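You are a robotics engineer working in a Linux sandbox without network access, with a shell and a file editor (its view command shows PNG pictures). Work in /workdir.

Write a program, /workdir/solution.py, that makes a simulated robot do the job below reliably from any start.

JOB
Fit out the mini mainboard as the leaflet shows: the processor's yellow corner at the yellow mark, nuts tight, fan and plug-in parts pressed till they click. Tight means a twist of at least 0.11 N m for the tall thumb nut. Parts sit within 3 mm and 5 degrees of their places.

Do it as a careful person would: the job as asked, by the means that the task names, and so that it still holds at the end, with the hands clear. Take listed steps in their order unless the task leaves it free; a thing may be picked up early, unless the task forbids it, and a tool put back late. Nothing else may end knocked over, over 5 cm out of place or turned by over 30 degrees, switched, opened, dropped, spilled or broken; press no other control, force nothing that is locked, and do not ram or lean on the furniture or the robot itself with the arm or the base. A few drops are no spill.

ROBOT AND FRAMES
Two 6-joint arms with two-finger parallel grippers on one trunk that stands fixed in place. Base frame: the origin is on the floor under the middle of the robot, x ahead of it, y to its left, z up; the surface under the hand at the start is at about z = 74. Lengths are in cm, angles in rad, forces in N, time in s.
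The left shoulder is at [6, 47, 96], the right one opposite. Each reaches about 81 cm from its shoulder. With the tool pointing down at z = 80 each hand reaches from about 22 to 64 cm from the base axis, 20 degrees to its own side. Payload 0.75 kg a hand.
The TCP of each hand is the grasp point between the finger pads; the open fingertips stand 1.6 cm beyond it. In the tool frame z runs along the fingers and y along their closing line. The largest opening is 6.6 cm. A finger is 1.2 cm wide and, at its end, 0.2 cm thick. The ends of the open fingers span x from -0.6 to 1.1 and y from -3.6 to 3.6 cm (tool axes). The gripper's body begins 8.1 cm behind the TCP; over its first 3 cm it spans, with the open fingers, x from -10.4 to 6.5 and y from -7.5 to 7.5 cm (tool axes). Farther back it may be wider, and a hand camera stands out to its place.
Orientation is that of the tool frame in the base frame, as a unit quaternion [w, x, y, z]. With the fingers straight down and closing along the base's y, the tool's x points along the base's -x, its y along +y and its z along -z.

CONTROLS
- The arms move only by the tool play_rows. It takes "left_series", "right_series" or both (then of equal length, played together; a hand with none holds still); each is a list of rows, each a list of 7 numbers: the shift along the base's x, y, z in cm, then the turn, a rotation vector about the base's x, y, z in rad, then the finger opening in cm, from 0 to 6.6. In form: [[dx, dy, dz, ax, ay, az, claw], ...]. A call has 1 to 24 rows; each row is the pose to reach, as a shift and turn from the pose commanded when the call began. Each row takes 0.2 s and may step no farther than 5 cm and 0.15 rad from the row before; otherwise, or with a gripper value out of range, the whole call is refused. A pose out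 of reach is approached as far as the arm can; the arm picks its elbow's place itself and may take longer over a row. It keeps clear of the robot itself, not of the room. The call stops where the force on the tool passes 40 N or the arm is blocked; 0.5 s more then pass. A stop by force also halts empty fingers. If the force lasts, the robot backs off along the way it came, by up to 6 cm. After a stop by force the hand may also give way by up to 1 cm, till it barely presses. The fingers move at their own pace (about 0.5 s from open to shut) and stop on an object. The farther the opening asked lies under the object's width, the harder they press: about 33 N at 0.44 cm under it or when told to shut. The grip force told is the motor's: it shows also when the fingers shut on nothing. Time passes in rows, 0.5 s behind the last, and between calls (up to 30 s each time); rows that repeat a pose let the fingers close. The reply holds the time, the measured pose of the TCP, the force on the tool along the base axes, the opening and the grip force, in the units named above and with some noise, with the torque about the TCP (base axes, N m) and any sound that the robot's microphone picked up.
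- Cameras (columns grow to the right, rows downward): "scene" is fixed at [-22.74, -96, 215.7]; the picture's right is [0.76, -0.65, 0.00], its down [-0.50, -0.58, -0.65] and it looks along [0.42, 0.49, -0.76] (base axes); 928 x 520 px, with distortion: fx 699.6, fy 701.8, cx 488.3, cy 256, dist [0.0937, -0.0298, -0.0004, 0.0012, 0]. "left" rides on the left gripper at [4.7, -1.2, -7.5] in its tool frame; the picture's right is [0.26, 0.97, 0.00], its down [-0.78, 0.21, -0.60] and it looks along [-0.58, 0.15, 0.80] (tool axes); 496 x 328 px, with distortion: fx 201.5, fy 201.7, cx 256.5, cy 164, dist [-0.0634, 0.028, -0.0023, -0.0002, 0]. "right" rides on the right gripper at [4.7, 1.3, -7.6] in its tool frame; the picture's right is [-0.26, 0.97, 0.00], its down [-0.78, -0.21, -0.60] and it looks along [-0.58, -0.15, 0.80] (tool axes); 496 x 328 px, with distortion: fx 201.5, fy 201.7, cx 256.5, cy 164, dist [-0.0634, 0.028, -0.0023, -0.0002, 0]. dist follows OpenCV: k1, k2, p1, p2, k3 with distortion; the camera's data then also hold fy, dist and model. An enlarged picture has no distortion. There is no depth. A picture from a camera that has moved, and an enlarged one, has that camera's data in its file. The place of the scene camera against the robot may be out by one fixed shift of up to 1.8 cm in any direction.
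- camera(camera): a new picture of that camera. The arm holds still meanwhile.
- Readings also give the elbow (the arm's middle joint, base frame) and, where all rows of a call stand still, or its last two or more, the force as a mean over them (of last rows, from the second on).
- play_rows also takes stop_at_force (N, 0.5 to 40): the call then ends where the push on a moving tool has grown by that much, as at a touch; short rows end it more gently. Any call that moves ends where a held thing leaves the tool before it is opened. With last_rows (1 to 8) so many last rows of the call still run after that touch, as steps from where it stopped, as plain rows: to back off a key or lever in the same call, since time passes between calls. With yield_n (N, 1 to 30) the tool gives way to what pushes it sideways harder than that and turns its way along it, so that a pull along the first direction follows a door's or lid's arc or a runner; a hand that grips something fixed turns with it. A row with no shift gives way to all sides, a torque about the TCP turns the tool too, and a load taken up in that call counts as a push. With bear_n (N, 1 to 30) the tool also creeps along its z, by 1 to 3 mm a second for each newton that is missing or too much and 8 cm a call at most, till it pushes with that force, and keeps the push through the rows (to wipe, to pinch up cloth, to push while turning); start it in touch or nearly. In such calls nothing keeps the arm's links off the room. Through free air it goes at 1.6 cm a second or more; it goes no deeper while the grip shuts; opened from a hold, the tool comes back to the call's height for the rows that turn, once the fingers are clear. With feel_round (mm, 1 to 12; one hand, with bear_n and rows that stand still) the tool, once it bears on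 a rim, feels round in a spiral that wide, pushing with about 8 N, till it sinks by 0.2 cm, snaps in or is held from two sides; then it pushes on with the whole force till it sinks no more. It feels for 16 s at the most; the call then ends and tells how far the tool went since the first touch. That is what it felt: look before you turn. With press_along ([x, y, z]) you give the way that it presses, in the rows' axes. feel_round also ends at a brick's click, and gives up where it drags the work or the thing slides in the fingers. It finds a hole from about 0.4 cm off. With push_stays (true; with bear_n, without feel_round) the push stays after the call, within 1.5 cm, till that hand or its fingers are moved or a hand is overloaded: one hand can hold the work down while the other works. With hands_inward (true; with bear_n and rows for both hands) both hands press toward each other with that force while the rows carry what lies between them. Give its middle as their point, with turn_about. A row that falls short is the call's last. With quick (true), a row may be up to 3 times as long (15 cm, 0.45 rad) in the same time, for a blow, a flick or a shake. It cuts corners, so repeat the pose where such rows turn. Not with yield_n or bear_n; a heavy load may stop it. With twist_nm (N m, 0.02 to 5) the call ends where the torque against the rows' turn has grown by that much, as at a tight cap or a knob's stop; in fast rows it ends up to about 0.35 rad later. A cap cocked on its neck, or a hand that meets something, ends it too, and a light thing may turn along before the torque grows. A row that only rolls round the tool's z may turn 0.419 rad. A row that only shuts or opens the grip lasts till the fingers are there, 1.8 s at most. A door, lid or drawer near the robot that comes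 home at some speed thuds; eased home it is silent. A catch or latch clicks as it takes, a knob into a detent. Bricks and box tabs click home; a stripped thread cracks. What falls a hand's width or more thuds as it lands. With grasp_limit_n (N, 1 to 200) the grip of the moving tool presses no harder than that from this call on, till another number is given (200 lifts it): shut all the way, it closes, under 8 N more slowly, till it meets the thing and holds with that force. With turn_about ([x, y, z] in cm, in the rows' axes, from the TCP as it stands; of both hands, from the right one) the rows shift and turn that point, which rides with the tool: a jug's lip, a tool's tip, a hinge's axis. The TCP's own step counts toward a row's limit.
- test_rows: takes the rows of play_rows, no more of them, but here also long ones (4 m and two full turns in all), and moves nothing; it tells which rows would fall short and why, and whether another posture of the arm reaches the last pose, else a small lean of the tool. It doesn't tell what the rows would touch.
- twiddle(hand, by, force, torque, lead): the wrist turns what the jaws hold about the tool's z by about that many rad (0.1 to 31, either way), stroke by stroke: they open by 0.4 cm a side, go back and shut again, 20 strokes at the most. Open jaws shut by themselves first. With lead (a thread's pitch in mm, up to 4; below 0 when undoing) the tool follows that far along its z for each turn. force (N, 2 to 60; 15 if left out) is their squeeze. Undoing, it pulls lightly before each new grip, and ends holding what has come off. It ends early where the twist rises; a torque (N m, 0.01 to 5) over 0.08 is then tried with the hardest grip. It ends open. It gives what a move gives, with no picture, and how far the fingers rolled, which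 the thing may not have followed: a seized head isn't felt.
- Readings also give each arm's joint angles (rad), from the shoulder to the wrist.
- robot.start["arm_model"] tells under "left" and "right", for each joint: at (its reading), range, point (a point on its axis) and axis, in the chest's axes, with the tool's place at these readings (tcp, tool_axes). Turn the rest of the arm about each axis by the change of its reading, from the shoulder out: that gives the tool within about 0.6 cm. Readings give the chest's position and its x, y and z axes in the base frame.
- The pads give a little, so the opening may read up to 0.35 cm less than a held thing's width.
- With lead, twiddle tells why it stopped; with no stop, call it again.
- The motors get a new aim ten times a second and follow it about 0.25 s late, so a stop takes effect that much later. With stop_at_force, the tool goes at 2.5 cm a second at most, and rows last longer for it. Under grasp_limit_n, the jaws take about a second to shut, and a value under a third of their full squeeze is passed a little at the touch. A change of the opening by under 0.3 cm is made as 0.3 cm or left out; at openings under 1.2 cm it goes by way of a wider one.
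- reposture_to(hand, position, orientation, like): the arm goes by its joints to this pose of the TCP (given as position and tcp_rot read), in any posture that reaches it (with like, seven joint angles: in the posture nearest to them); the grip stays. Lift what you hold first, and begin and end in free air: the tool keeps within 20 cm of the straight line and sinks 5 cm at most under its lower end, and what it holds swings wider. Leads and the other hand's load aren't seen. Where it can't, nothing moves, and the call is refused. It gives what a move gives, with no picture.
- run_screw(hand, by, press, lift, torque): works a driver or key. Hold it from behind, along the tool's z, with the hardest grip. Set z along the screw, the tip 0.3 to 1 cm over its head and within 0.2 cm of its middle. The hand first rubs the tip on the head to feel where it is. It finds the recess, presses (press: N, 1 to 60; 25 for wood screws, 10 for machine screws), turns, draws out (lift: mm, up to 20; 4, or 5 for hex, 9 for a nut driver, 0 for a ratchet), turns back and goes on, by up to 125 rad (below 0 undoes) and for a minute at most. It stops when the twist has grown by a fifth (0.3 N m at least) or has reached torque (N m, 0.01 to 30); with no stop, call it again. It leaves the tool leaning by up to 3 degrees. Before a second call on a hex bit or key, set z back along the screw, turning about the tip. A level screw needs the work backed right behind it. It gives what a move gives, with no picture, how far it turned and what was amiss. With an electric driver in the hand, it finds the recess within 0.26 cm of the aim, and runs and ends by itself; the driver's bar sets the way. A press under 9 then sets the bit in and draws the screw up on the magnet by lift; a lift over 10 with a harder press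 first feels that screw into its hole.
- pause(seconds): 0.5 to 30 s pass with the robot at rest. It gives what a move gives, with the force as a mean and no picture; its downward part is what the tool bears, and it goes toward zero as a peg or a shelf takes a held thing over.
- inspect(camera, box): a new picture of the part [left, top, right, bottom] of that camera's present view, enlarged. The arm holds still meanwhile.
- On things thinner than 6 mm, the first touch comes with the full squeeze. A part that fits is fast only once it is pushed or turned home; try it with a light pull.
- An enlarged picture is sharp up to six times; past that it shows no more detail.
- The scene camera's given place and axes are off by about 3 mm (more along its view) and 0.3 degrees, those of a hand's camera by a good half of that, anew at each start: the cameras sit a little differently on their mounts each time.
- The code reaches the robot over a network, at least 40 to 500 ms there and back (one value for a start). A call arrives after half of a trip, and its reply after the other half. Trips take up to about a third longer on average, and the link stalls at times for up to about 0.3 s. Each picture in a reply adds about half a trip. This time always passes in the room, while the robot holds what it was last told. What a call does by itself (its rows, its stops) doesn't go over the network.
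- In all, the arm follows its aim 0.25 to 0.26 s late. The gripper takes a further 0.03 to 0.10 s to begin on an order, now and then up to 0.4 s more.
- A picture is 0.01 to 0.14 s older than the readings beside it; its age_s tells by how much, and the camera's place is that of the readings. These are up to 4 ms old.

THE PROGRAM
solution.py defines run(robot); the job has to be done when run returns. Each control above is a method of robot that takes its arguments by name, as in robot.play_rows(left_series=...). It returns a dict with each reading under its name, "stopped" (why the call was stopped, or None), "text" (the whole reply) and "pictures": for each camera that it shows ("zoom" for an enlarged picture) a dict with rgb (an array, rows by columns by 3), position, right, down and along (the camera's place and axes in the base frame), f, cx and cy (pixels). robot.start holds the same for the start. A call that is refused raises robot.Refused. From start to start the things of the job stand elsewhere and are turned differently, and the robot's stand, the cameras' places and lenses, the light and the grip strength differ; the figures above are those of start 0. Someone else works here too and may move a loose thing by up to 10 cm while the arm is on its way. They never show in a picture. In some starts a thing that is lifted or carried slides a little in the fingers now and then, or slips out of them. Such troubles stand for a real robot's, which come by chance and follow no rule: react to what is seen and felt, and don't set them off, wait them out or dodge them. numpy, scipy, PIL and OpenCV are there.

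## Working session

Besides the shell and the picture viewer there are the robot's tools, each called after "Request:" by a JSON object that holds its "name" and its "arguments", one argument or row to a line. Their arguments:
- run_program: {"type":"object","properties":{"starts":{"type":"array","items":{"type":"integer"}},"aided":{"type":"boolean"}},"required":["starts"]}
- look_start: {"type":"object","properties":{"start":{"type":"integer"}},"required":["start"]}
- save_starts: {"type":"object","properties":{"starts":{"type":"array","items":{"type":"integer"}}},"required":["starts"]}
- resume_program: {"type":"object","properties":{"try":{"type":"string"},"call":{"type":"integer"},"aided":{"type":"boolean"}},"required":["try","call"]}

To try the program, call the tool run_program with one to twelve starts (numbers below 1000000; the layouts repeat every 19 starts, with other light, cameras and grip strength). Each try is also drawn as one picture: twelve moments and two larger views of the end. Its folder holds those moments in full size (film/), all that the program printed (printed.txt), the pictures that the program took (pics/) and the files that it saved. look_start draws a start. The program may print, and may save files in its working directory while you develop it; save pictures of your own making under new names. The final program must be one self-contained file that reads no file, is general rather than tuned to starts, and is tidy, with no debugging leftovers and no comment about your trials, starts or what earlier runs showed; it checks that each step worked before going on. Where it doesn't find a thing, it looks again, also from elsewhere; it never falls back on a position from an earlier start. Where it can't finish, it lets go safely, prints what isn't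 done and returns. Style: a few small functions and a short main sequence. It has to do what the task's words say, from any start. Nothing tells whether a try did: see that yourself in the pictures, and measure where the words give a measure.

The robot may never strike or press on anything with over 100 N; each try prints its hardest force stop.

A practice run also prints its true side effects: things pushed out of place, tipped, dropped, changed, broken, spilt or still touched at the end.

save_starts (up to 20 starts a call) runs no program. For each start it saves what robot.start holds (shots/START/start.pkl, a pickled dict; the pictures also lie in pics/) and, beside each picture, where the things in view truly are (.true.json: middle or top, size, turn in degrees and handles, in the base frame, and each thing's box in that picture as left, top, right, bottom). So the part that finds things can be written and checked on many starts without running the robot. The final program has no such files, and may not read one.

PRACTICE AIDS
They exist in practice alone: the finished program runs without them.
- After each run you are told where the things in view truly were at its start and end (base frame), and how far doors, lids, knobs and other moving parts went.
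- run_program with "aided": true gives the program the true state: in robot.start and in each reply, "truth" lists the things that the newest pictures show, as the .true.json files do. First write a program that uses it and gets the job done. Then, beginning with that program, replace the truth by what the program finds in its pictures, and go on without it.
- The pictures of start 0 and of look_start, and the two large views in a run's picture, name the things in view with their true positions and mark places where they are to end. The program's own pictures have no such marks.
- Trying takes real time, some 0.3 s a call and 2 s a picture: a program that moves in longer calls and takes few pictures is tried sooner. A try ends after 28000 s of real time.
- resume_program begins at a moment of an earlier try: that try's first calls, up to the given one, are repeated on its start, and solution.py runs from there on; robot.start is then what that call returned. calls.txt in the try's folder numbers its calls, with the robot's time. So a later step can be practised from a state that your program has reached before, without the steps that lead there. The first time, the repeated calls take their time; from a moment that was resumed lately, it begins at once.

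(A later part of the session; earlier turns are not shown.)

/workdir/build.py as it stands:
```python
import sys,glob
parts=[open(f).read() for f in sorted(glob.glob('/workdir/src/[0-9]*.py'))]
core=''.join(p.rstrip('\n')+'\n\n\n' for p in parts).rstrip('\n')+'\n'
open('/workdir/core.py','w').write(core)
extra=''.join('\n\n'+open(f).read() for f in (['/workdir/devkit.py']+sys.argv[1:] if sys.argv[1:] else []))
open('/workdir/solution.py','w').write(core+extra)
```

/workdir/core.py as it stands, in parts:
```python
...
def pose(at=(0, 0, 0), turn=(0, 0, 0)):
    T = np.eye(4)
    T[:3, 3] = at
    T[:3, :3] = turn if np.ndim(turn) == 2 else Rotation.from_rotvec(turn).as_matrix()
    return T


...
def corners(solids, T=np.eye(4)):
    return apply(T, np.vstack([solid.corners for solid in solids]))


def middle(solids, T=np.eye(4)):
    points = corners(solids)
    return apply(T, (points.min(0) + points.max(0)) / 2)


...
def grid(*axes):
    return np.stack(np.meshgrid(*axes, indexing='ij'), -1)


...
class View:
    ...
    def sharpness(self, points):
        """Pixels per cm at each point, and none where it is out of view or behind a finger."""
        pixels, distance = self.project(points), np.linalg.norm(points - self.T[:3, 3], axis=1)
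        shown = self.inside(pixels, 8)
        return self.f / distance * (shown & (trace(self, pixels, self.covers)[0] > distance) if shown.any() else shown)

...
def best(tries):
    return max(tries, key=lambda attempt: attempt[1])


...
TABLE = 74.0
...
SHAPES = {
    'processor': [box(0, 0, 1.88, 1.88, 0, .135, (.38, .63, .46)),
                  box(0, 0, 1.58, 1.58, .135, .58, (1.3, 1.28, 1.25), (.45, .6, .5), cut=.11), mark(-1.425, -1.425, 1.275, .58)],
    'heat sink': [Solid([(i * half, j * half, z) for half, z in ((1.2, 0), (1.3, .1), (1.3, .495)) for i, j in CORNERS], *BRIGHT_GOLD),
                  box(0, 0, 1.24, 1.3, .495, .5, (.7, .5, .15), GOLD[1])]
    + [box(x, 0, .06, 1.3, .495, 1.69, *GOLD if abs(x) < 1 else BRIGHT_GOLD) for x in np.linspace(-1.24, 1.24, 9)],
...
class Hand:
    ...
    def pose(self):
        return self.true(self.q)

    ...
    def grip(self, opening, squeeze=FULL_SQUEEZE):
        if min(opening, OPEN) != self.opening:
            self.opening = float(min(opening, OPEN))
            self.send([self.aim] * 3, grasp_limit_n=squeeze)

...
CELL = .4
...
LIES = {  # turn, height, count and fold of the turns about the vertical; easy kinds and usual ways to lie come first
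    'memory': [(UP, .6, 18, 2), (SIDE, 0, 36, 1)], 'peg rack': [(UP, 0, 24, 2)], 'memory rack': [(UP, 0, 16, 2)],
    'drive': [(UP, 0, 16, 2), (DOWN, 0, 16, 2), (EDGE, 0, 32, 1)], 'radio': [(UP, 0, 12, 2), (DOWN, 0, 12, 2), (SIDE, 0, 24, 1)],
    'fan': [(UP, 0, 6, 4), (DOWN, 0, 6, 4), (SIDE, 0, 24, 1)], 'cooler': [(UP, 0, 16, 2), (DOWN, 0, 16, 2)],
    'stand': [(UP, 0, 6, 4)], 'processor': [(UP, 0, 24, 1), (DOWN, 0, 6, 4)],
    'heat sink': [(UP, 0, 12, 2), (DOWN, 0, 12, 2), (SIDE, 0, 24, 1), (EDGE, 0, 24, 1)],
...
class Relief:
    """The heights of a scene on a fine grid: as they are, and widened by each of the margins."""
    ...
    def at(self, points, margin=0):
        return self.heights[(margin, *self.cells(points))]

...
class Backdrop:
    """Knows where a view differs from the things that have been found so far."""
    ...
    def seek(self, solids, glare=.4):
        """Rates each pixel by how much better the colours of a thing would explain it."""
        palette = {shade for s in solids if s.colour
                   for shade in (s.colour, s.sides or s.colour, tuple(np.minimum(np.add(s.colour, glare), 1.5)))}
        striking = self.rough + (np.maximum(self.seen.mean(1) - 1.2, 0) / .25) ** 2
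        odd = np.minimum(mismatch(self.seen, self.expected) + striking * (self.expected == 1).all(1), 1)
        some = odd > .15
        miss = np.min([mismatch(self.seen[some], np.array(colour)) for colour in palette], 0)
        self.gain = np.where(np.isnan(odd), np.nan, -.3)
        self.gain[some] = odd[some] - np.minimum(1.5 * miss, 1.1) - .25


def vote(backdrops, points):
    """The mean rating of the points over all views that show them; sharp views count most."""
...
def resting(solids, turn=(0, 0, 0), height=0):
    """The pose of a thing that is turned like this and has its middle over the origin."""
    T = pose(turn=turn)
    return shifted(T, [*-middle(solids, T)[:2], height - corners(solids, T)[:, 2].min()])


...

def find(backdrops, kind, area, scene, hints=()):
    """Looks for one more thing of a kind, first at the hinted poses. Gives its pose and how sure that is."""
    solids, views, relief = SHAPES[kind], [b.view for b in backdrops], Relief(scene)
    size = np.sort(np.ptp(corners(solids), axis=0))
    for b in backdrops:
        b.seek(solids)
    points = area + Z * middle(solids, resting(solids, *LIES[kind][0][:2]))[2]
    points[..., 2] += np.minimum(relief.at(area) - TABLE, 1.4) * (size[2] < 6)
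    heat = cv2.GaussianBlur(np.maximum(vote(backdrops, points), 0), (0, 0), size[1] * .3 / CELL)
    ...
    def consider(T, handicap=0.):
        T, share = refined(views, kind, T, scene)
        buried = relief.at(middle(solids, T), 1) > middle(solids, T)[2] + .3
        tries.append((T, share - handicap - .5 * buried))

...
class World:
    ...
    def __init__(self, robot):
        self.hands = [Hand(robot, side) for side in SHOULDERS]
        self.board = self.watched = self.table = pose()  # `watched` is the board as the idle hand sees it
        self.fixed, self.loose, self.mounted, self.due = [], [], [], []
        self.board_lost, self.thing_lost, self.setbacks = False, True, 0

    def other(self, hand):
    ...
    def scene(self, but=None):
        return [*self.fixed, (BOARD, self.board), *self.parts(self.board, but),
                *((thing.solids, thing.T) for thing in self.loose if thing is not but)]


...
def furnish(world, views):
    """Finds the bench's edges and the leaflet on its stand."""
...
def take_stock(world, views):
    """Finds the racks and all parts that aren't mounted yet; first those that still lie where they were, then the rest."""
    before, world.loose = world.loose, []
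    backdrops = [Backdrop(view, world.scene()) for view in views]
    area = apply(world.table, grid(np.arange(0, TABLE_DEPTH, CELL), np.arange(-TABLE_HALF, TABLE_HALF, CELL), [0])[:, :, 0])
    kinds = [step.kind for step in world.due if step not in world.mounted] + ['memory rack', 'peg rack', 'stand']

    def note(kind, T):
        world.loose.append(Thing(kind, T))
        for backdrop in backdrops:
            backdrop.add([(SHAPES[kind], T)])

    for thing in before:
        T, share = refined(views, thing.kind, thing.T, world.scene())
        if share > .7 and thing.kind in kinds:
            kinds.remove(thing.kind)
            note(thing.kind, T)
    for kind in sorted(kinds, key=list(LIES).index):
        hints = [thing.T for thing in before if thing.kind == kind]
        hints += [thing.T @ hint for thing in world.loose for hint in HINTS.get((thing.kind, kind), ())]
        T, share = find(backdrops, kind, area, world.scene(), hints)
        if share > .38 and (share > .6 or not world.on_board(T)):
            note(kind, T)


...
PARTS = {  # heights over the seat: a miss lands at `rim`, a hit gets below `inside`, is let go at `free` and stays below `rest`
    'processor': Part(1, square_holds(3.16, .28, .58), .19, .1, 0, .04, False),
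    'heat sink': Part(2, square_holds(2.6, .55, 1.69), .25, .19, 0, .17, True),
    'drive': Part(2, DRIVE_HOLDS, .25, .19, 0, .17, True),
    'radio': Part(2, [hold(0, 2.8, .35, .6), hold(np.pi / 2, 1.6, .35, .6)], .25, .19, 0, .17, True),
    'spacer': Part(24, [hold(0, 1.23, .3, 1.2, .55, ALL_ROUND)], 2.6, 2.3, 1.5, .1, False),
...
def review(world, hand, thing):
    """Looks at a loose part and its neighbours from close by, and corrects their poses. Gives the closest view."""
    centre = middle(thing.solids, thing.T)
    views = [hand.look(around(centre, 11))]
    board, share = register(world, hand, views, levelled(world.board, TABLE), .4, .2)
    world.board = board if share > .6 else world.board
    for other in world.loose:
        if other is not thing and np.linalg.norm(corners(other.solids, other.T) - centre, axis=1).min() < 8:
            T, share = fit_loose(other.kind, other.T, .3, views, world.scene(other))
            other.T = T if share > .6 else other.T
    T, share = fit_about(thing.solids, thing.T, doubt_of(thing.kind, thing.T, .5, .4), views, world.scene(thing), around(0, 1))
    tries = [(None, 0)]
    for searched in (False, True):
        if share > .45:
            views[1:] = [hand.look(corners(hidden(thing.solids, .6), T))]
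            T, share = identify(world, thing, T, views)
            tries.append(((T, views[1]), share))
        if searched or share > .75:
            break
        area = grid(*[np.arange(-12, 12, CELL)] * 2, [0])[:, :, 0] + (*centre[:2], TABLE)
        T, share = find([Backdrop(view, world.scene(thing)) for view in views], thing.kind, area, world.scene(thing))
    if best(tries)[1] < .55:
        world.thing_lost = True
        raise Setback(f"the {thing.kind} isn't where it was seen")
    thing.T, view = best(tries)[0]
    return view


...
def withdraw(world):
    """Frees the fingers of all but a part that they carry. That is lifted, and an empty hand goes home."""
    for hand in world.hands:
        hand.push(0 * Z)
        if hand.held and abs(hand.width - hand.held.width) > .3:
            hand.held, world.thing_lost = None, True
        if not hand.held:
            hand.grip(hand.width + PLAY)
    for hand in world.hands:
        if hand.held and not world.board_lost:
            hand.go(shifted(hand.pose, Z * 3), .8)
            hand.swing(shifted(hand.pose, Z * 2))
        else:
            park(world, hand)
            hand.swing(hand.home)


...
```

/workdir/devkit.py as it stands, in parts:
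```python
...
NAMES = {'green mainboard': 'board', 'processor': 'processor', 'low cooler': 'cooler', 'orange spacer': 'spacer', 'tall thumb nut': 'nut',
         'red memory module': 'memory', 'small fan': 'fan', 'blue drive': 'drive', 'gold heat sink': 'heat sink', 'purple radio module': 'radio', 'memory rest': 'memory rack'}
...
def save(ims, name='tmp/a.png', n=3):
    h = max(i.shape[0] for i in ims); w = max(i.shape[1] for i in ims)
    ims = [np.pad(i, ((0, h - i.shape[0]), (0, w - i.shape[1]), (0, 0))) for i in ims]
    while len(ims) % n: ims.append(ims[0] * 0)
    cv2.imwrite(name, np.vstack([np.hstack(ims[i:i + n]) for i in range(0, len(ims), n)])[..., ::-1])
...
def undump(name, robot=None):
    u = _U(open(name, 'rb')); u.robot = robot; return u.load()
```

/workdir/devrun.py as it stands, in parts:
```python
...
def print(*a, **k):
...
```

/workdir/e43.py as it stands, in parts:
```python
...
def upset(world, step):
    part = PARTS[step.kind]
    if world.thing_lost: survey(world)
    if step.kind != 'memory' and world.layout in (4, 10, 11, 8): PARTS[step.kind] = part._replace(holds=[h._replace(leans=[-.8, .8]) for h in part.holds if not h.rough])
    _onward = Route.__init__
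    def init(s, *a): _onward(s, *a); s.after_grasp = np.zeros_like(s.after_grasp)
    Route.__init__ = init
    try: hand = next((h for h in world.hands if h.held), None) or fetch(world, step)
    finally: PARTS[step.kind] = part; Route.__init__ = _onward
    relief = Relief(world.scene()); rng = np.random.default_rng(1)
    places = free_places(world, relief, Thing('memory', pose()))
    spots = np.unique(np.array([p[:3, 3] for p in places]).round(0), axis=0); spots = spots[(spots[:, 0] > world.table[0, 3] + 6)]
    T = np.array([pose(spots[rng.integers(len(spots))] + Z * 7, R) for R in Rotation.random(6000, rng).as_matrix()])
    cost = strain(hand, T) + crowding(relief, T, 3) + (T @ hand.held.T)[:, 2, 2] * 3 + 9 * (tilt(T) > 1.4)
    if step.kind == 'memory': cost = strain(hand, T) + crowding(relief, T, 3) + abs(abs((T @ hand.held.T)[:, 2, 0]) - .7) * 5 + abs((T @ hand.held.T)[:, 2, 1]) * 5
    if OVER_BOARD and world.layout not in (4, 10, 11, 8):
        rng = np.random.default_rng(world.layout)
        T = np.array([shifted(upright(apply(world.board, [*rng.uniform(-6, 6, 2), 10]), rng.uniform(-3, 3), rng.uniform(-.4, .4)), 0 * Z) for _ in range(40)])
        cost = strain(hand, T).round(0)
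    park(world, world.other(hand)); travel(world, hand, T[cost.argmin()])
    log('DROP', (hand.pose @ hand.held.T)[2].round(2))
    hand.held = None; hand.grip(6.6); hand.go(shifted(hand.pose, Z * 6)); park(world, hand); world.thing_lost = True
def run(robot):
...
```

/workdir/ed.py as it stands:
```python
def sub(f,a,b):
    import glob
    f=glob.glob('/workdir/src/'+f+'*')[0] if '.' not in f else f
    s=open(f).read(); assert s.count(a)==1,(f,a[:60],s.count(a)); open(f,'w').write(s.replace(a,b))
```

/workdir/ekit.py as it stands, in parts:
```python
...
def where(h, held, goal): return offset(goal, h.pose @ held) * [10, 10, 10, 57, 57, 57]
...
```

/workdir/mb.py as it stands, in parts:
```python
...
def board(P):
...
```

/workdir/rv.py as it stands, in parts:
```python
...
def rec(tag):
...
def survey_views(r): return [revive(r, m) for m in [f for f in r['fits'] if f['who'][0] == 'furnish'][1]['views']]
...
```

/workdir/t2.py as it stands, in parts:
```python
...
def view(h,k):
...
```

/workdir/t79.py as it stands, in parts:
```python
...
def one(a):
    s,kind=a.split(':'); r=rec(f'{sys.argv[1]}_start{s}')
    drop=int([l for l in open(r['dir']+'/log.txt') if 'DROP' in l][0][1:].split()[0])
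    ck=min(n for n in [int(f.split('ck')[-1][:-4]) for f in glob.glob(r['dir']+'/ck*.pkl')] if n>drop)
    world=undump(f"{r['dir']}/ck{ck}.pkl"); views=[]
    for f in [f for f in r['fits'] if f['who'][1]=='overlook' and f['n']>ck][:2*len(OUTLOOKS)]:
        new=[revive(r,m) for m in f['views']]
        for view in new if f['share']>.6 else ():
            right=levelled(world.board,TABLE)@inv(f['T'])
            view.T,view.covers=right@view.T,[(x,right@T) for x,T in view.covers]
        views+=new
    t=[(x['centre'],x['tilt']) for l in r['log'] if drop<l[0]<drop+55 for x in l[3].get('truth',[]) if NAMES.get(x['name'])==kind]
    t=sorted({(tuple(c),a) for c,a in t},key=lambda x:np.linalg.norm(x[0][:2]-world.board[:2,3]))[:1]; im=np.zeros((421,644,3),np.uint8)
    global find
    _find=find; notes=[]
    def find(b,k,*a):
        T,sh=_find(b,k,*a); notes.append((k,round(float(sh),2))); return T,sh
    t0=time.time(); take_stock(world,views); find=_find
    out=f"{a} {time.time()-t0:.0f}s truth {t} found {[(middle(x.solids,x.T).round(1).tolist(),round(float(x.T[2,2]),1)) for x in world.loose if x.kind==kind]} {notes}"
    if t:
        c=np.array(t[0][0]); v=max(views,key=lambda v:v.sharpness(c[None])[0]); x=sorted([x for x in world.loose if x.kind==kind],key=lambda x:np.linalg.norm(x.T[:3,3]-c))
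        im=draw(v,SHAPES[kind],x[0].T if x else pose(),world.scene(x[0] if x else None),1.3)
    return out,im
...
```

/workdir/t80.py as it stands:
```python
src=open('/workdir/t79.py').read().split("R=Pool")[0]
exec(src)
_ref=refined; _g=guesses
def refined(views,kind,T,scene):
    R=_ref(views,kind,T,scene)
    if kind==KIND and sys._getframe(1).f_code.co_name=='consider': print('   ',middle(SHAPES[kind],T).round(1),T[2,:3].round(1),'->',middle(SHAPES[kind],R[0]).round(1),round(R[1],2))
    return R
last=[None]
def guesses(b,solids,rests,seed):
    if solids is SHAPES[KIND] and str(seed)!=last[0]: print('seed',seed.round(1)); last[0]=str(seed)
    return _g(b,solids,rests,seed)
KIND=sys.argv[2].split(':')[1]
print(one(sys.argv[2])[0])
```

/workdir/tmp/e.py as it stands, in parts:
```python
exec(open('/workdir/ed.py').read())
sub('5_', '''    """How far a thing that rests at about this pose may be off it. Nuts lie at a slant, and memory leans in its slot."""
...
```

```bash
cd /workdir; python3 - <<'E'
exec(open('/workdir/ed.py').read())
sub('7_', '''        self.board_lost, self.thing_lost, self.setbacks = False, True, 0
''', '''        self.board_lost, self.thing_lost, self.last_seen, self.setbacks = False, True, {}, 0

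    def lose(self, thing, place):
        self.thing_lost, self.last_seen[thing.kind] = True, place
''')
sub('7_', '''        if share > .38 and (share''', '''        if share < .7 and kind in world.last_seen:
            T, share = best([(T, share), find(backdrops, kind, vicinity(world.last_seen[kind]), world.scene())])
        if share > .38 and (share''')
sub('5_', '''def find(backdrops''', '''def vicinity(point):
    return grid(*[np.arange(-12, 12, CELL)] * 2, [0])[:, :, 0] + (*point[:2], TABLE)


def find(backdrops''')
sub('9_', '''        area = grid(*[np.arange(-12, 12, CELL)] * 2, [0])[:, :, 0] + (*centre[:2], TABLE)
        T, share = find([Backdrop(view, world.scene(thing)) for view in views], thing.kind, area, world.scene(thing))
    if best(tries)[1] < .55:
        world.thing_lost = True
''', '''        T, share = find([Backdrop(view, world.scene(thing)) for view in views], thing.kind, vicinity(centre), world.scene(thing))
    if best(tries)[1] < .55:
        world.lose(thing, centre)
''')
sub('9c', '''            hand.held, world.thing_lost = None, True
''', '''            world.lose(hand.held, hand.pose[:3, 3])
            hand.held = None
''')
s=open('t79.py').read().replace("views=[]\n","views=[]; world.last_seen={kind:world.board[:3,3]}\n",1); open('t79.py','w').write(s)
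s=open('e43.py').read().replace("hand.held = None; hand.grip(6.6)","world.lose(hand.held, hand.pose[:3, 3]); hand.held = None; hand.grip(6.6)"); open('e43.py','w').write(s)
E
python3 build.py devrun.py; python3 t80.py 062 33:nut | tail -12 | cut -c1-250;  python3 t80.py 062 24:drive | grep -A4 -E "seed|truth" | tail -32 | cut -c1-200
```

```text
    [52.8  6.8 76.2] [-0.  0. -1.] -> [52.1  7.6 76.2] 0.46
seed [52.  -0.3 75.6]
    [52.  -0.6 75. ] [-1.  0.  0.] -> [52.  -0.6 75. ] 0
    [52.  -0.6 75. ] [-1.  0.  0.] -> [52.  -0.6 75. ] 0
    [52.3 -1.1 75. ] [-1.  0.  0.] -> [52.  -1.5 74.8] 0.22
    [52.3 -0.6 75.6] [-0.  0. -1.] -> [52.  -1.  75.5] 0.17
seed [ 45.2 -10.3  75.9]
    [ 43.8 -10.6  75. ] [-1.  0.  0.] -> [43.5 -9.9 75.1] 0.65
    [ 43.8 -10.8  75. ] [-1.  0.  0.] -> [ 44.2 -10.5  75.3] 0.49
    [ 44.4 -10.6  75. ] [-1.  0.  0.] -> [43.8 -9.9 75.1] 0.78
    [44.7 -9.7 75.4] [-1.  0.  0.] -> [44.8 -9.2 75.7] 0.79
33:nut 24s truth [((40.9, -3.1, 77.0), 0)] found [([45.0, -30.4, 75.0], -0.0), ([45.6, -22.6, 75.0], -0.0), ([43.8, -9.7, 74.8], 0.2), ([44.8, -9.2, 75.7], 0.2)] [('fan', 0.92), ('heat sink', 0.85), ('nut', 0.29), ('nut', 0.79)]
seed [51.8 13.  74.6]
    [53.8 14.4 74.6] [0. 0. 1.] -> [53.8 14.4 74.6] 0
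    [51.4 14.9 74.6] [0. 0. 1.] -> [51.4 14.9 74.6] 0
    [51.8 15.4 74.6] [0. 0. 1.] -> [51.8 15.4 74.6] 0
seed [ 54.2 -31.   74.6]
    [ 53.8 -29.6  74.6] [0. 0. 1.] -> [ 53.7 -29.6  74.6] 0.05
    [ 53.8 -29.6  74.6] [0. 0. 1.] -> [ 53.8 -29.4  74.6] 0.07
    [ 53.8 -30.   74.6] [0. 0. 1.] -> [ 53.8 -29.9  74.6] 0.17
    [ 52.3 -30.   75.6] [0. 0. 1.] -> [ 52.8 -29.8  75.6] 0.12
--
seed [58.3  6.  74.6]
    [59.3  5.1 74.6] [0. 0. 1.] -> [59.3  5.1 74.6] 0
    [59.3  5.1 74.6] [0. 0. 1.] -> [59.   5.1 74.6] 0.03
    [59.3  5.1 74.6] [0. 0. 1.] -> [59.2  5.1 74.6] 0.03
    [59.3  5.5 74.6] [-0.  0. -1.] -> [59.3  5.5 74.6] 0
--
seed [59.5 -2.8 74.6]
    [59.5 -0.4 74.6] [0. 0. 1.] -> [59.5 -0.4 74.6] 0
    [60.9 -3.7 74.6] [0. 0. 1.] -> [60.6 -3.5 74.6] 0.13
    [59.5 -0.4 74.6] [0. 0. 1.] -> [59.5 -0.4 74.6] 0
    [60.  -1.8 74.6] [-0.  0. -1.] -> [60.  -1.8 74.6] 0
--
seed [39.1  1.2 74.6]
seed [ 53.5 -10.8  74.6]
seed [ 45.1 -10.8  74.6]
seed [ 59.5 -10.4  74.6]
    [ 60.9 -12.3  74.6] [0. 0. 1.] -> [ 60.9 -12.3  74.6] 0
    [60.  -8.9 74.6] [0. 0. 1.] -> [60.  -8.9 74.6] 0
    [ 60.9 -12.3  74.6] [0. 0. 1.] -> [ 60.9 -12.3  74.6] 0
    [ 60.9 -12.8  74.6] [-0.  0. -1.] -> [ 60.9 -12.8  74.6] 0
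--
24:drive 46s truth [((44.6, -1.9, 76.3), 174)] found [([60.7, -12.8, 75.1], -0.0)] [('drive', 0.37), ('drive', 0.4)]
```

```bash
cd /workdir; python3 - <<'E'
exec(open('/workdir/ed.py').read())
sub('5_', "buried = relief.at(middle(solids, T), 1) > middle(solids, T)[2] + .3", "buried = relief.at(middle(solids, T), 1) > middle(solids, T)[2]")
E
python3 build.py devrun.py; cat > t81.py <<'E'
src=open('/workdir/t79.py').read().split("R=Pool")[0]
exec(src)
_f=find; KIND=sys.argv[2].split(':')[1]; ims=[]
def find(backdrops,kind,area,scene,hints=()):
    if kind==KIND and area.shape[0]<70:
        solids=SHAPES[kind]; relief=Relief(scene); size=np.sort(np.ptp(corners(solids),axis=0))
        for b in backdrops: b.seek(solids)
        points=area+Z*middle(solids,resting(solids,*LIES[kind][0][:2]))[2]
        points[...,2]+=np.minimum(relief.at(area)-TABLE,1.4)*(size[2]<6)
        heat=cv2.GaussianBlur(np.maximum(vote(backdrops,points),0),(0,0),size[1]*.3/CELL)
        print(heat.max(), area[0,0])
        ims.append(cv2.resize(np.dstack([np.clip(heat/heat.max()*255,0,255).astype(np.uint8)]*3),(496,324),interpolation=0))
        c=np.array(eval(sys.argv[3]))
        for b in sorted(backdrops,key=lambda b:-b.view.sharpness(c[None])[0])[:4]:
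            g=np.nan_to_num(b.gain).reshape(b.shape); im=np.clip(b.view.rgb*150,0,255).astype(np.uint8)
            g=cv2.resize(g,im.shape[1::-1],interpolation=0); im[...,0]=np.where(g>0,np.clip(128+g*170,0,255),im[...,0]); ims.append(im)
        save(ims,'tmp/b.png',3)
    return _f(backdrops,kind,area,scene,hints)
print(one(sys.argv[2])[0])
E
python3 t81.py 062 33:nut 40.9,-3.1,77
```

```text
0.3014176657818676 [ 31.24 -11.46  74.  ]
33:nut 26s truth [((40.9, -3.1, 77.0), 0)] found [([45.0, -30.4, 75.0], -0.0), ([45.6, -22.6, 75.0], -0.0), ([43.8, -9.7, 74.8], 0.2), ([44.8, -9.2, 75.7], 0.2)] [('fan', 0.92), ('heat sink', 0.85), ('nut', 0.29), ('nut', 0.79)]
```

View /workdir/tmp/b.png

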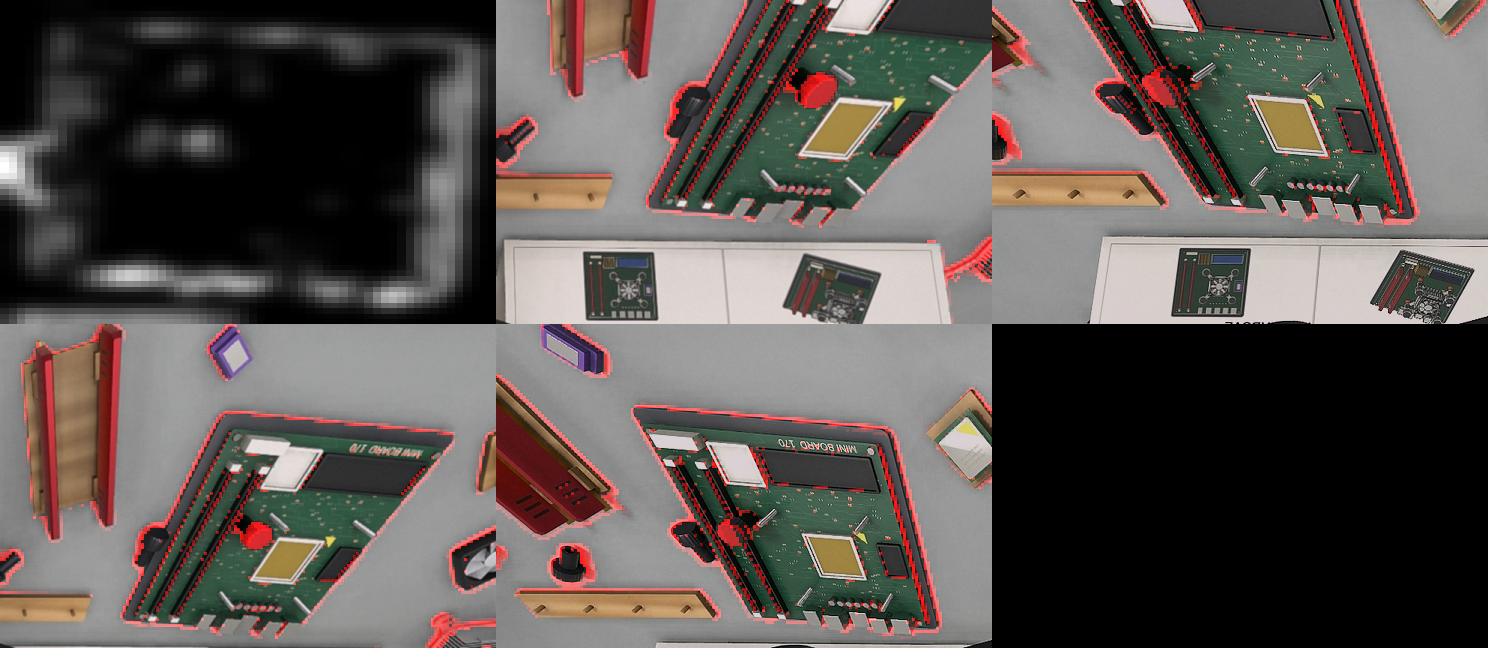

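```bash
cd /workdir; python3 - <<'E'
exec(open('/workdir/ed.py').read())
sub('5_', '''        """Rates each pixel by how much better the colours of a thing would explain it."""''', '''        """Rates each pixel by how much better the colours of a thing would explain it. Known outlines tell nothing."""''')
sub('5_', '''        self.gain[some] = odd[some] - np.minimum(1.5 * miss, 1.1) - .25
''', '''        self.gain[some] = odd[some] - np.minimum(1.5 * miss, 1.1) - .25
        steps = cv2.morphologyEx(np.nan_to_num(self.expected, nan=1).reshape(*self.shape, 3), cv2.MORPH_GRADIENT, np.ones((3, 3)))
        self.gain[(steps.max(2).ravel() > .3) & (self.gain > 0)] = 0
''')
E
python3 build.py devrun.py; python3 t81.py 062 33:nut 40.9,-3.1,77; cat t37.py; nproc
```

```text
0.1709294253395983 [ 31.24 -11.46  74.  ]
33:nut 25s truth [((40.9, -3.1, 77.0), 0)] found [([45.0, -30.4, 75.0], -0.0), ([45.6, -22.6, 75.0], -0.0), ([43.8, -9.7, 74.8], 0.2), ([41.2, -2.9, 76.7], 1.0)] [('fan', 0.92), ('heat sink', 0.85), ('nut', 0.29), ('nut', 0.81)]
exec(open('sv.py').read())
import sys, time
KINDS=['processor','heat sink','drive','radio']+['spacer']*4+['cooler']+['nut']*4+['fan']+['memory']*2
def travel(*a): pass
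_find=find; LOG=[]
def find(b,kind,*a):
    T,sh=_find(b,kind,*a); LOG.append((kind,T,sh)); return T,sh
for n in map(int, sys.argv[1:]):
    hands, board, views, truth = load(n); t0=time.time(); LOG.clear()
    w=World.__new__(World); w.hands=hands; w.board=board; w.fixed=[]; w.loose=[]; w.mounted=[]; w.due=[Thing(k,None) for k in KINDS]
    per=(len(views)-16)//2; reg=[]
    for k,h in enumerate(hands):
        h.sign=np.sign(SHOULDERS[h.side][1]); h.home=upright([27, 38 * h.sign, 102], 0, .2); h.held=None
        for j in range(per//4):
            new=views[k*per+4*j:][:4]; h.q=new[0].q; B,sh=register(w,h,new); reg.append(f'{sh*100:.0f}')
            if sh>.6:
                right=board@inv(B)
                for v in new: v.T=right@v.T; v.covers=[(s,right@T) for s,T in v.covers]
    views=views[:2*per]; furnish(w,views); take_stock(w,views); out=[]
    for kind,P,sh in LOG:
        S=SHAPES[kind]
        if P is None: out.append(f'{kind} NONE'); continue
        tr = [t for t in truth if NAMES.get(t['name']) == kind]; e = ''
        if tr:
            t = min(tr, key=lambda t: np.linalg.norm(t['centre'] - middle(S, P))); d = np.linalg.norm(t['centre'] - middle(S, P))
            fold = {'fan': 90, 'processor': 90, 'cooler': 90, 'heat sink': 90}.get(kind, 180); a = 0 if kind in ('spacer', 'nut') else (np.degrees(offset(true_pose(t), P)[5]) + fold / 2) % fold - fold / 2
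            e = f' !!{d:.1f}/{a:.0f}' if d > 1 or abs(a) > 5 else ''
            if kind=='spacer' and P[2,2]<.9: e+=' LYING'
        out.append(f'{kind[:3]} {sh * 100:.0f}{e}')
    print(n, round(time.time() - t0), 'min', round(min(l[2] for l in LOG),2), ', '.join(o for o in out if '!' in o or 'NONE' in o or 'LY' in o or int(o.split()[1])<60), flush=True)
    dump(w, f'tmp/world{n}.pkl')
2
```

```bash
cd /workdir; cat > t82.py <<'E'
# first survey of whole runs again, with the present code: compare with the stock of the run
exec(open('/workdir/rv.py').read().split("if __name__")[0])
from multiprocessing import Pool
import time
def one(tag):
    r=rec(tag); cks=sorted(int(f.split('ck')[-1][:-4]) for f in glob.glob(r['dir']+'/ck*.pkl'))
    world=undump(f"{r['dir']}/ck{cks[1]}.pkl"); after=undump(f"{r['dir']}/ck{cks[2]}.pkl"); views=survey_views(r); furnish(world,views)
    global find
    _find=find; notes=[]
    def find(b,k,*a):
        T,sh=_find(b,k,*a); notes.append((k,round(float(sh),2))); return T,sh
    t0=time.process_time(); take_stock(world,views); find=_find; bad=[]
    truth=[x for l in r['log'] if l[0]<cks[1]+55 for x in l[3].get('truth',[])]
    for t in world.loose:
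        d=min([np.linalg.norm(middle(t.solids,t.T)-x['centre']) for x in truth if NAMES.get(x['name'])==t.kind] or [-1])
        if not 0<=d<1.1 and t.kind in PARTS and (d>0 or t.kind!='radio'): bad.append((t.kind,round(float(d),1)))
    print(tag,f'{time.process_time()-t0:.0f}s',len(world.loose),bad,[n for n in notes if n[1]<.62],flush=True)
Pool(2).map(one,[d.split('/')[-1] for p in sys.argv[1:] for d in glob.glob(f'/workdir/runs/{p}_start*')],1)
E
time python3 t82.py 060 062
```

```text
060_start112 53s 19 [('nut', 1.2)] []
060_start102 37s 19 [] []
060_start100 45s 19 [] []
060_start96 51s 19 [] []
060_start109 46s 19 [] []
060_start113 46s 19 [('nut', 1.3)] []
060_start110 42s 19 [] []
060_start95 55s 19 [('nut', 1.5)] []
062_start34 43s 19 [] []
062_start23 7s 19 [('nut', 1.4)] []
060_start106 75s 19 [] []
062_start31 12s 19 [] []
062_start24 8s 19 [] []
062_start28 7s 19 [] []
062_start32 6s 19 [('heat sink', 1.2), ('spacer', 1.1), ('nut', 1.3), ('nut', 1.2)] []
062_start19 9s 19 [] []
062_start30 9s 19 [] []
062_start27 8s 19 [] []
062_start21 8s 19 [] []multiprocessing.pool.RemoteTraceback: 
"""
Traceback (most recent call last):
  File "/workdir/t82.py", line 12, in one
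    t0=time.process_time(); take_stock(world,views); find=_find; bad=[]
                            ~~~~~~~~~~^^^^^^^^^^^^^
  File "<string>", line 1062, in take_stock
AttributeError: 'World' object has no attribute 'last_seen'
"""

The above exception was the direct cause of the following exception:

Traceback (most recent call last):
  File "/workdir/t82.py", line 18, in <module>
    Pool(2).map(one,[d.split('/')[-1] for p in sys.argv[1:] for d in glob.glob(f'/workdir/runs/{p}_start*')],1)
    ~~~~~~~~~~~^^^^^^^^^^^^^^^^^^^^^^^^^^^^^^^^^^^^^^^^^^^^^^^^^^^^^^^^^^^^^^^^^^^^^^^^^^^^^^^^^^^^^^^^^^^^^^^^
AttributeError: 'World' object has no attribute 'last_seen'

real	6m19.669s
user	12m26.572s
sys	0m3.588s
```

```bash
cd /workdir; cp -r src src_063; python3 build.py devrun.py; python3 -c "import ast;ast.parse(open('solution.py').read())"
```

```text
(no output)
```

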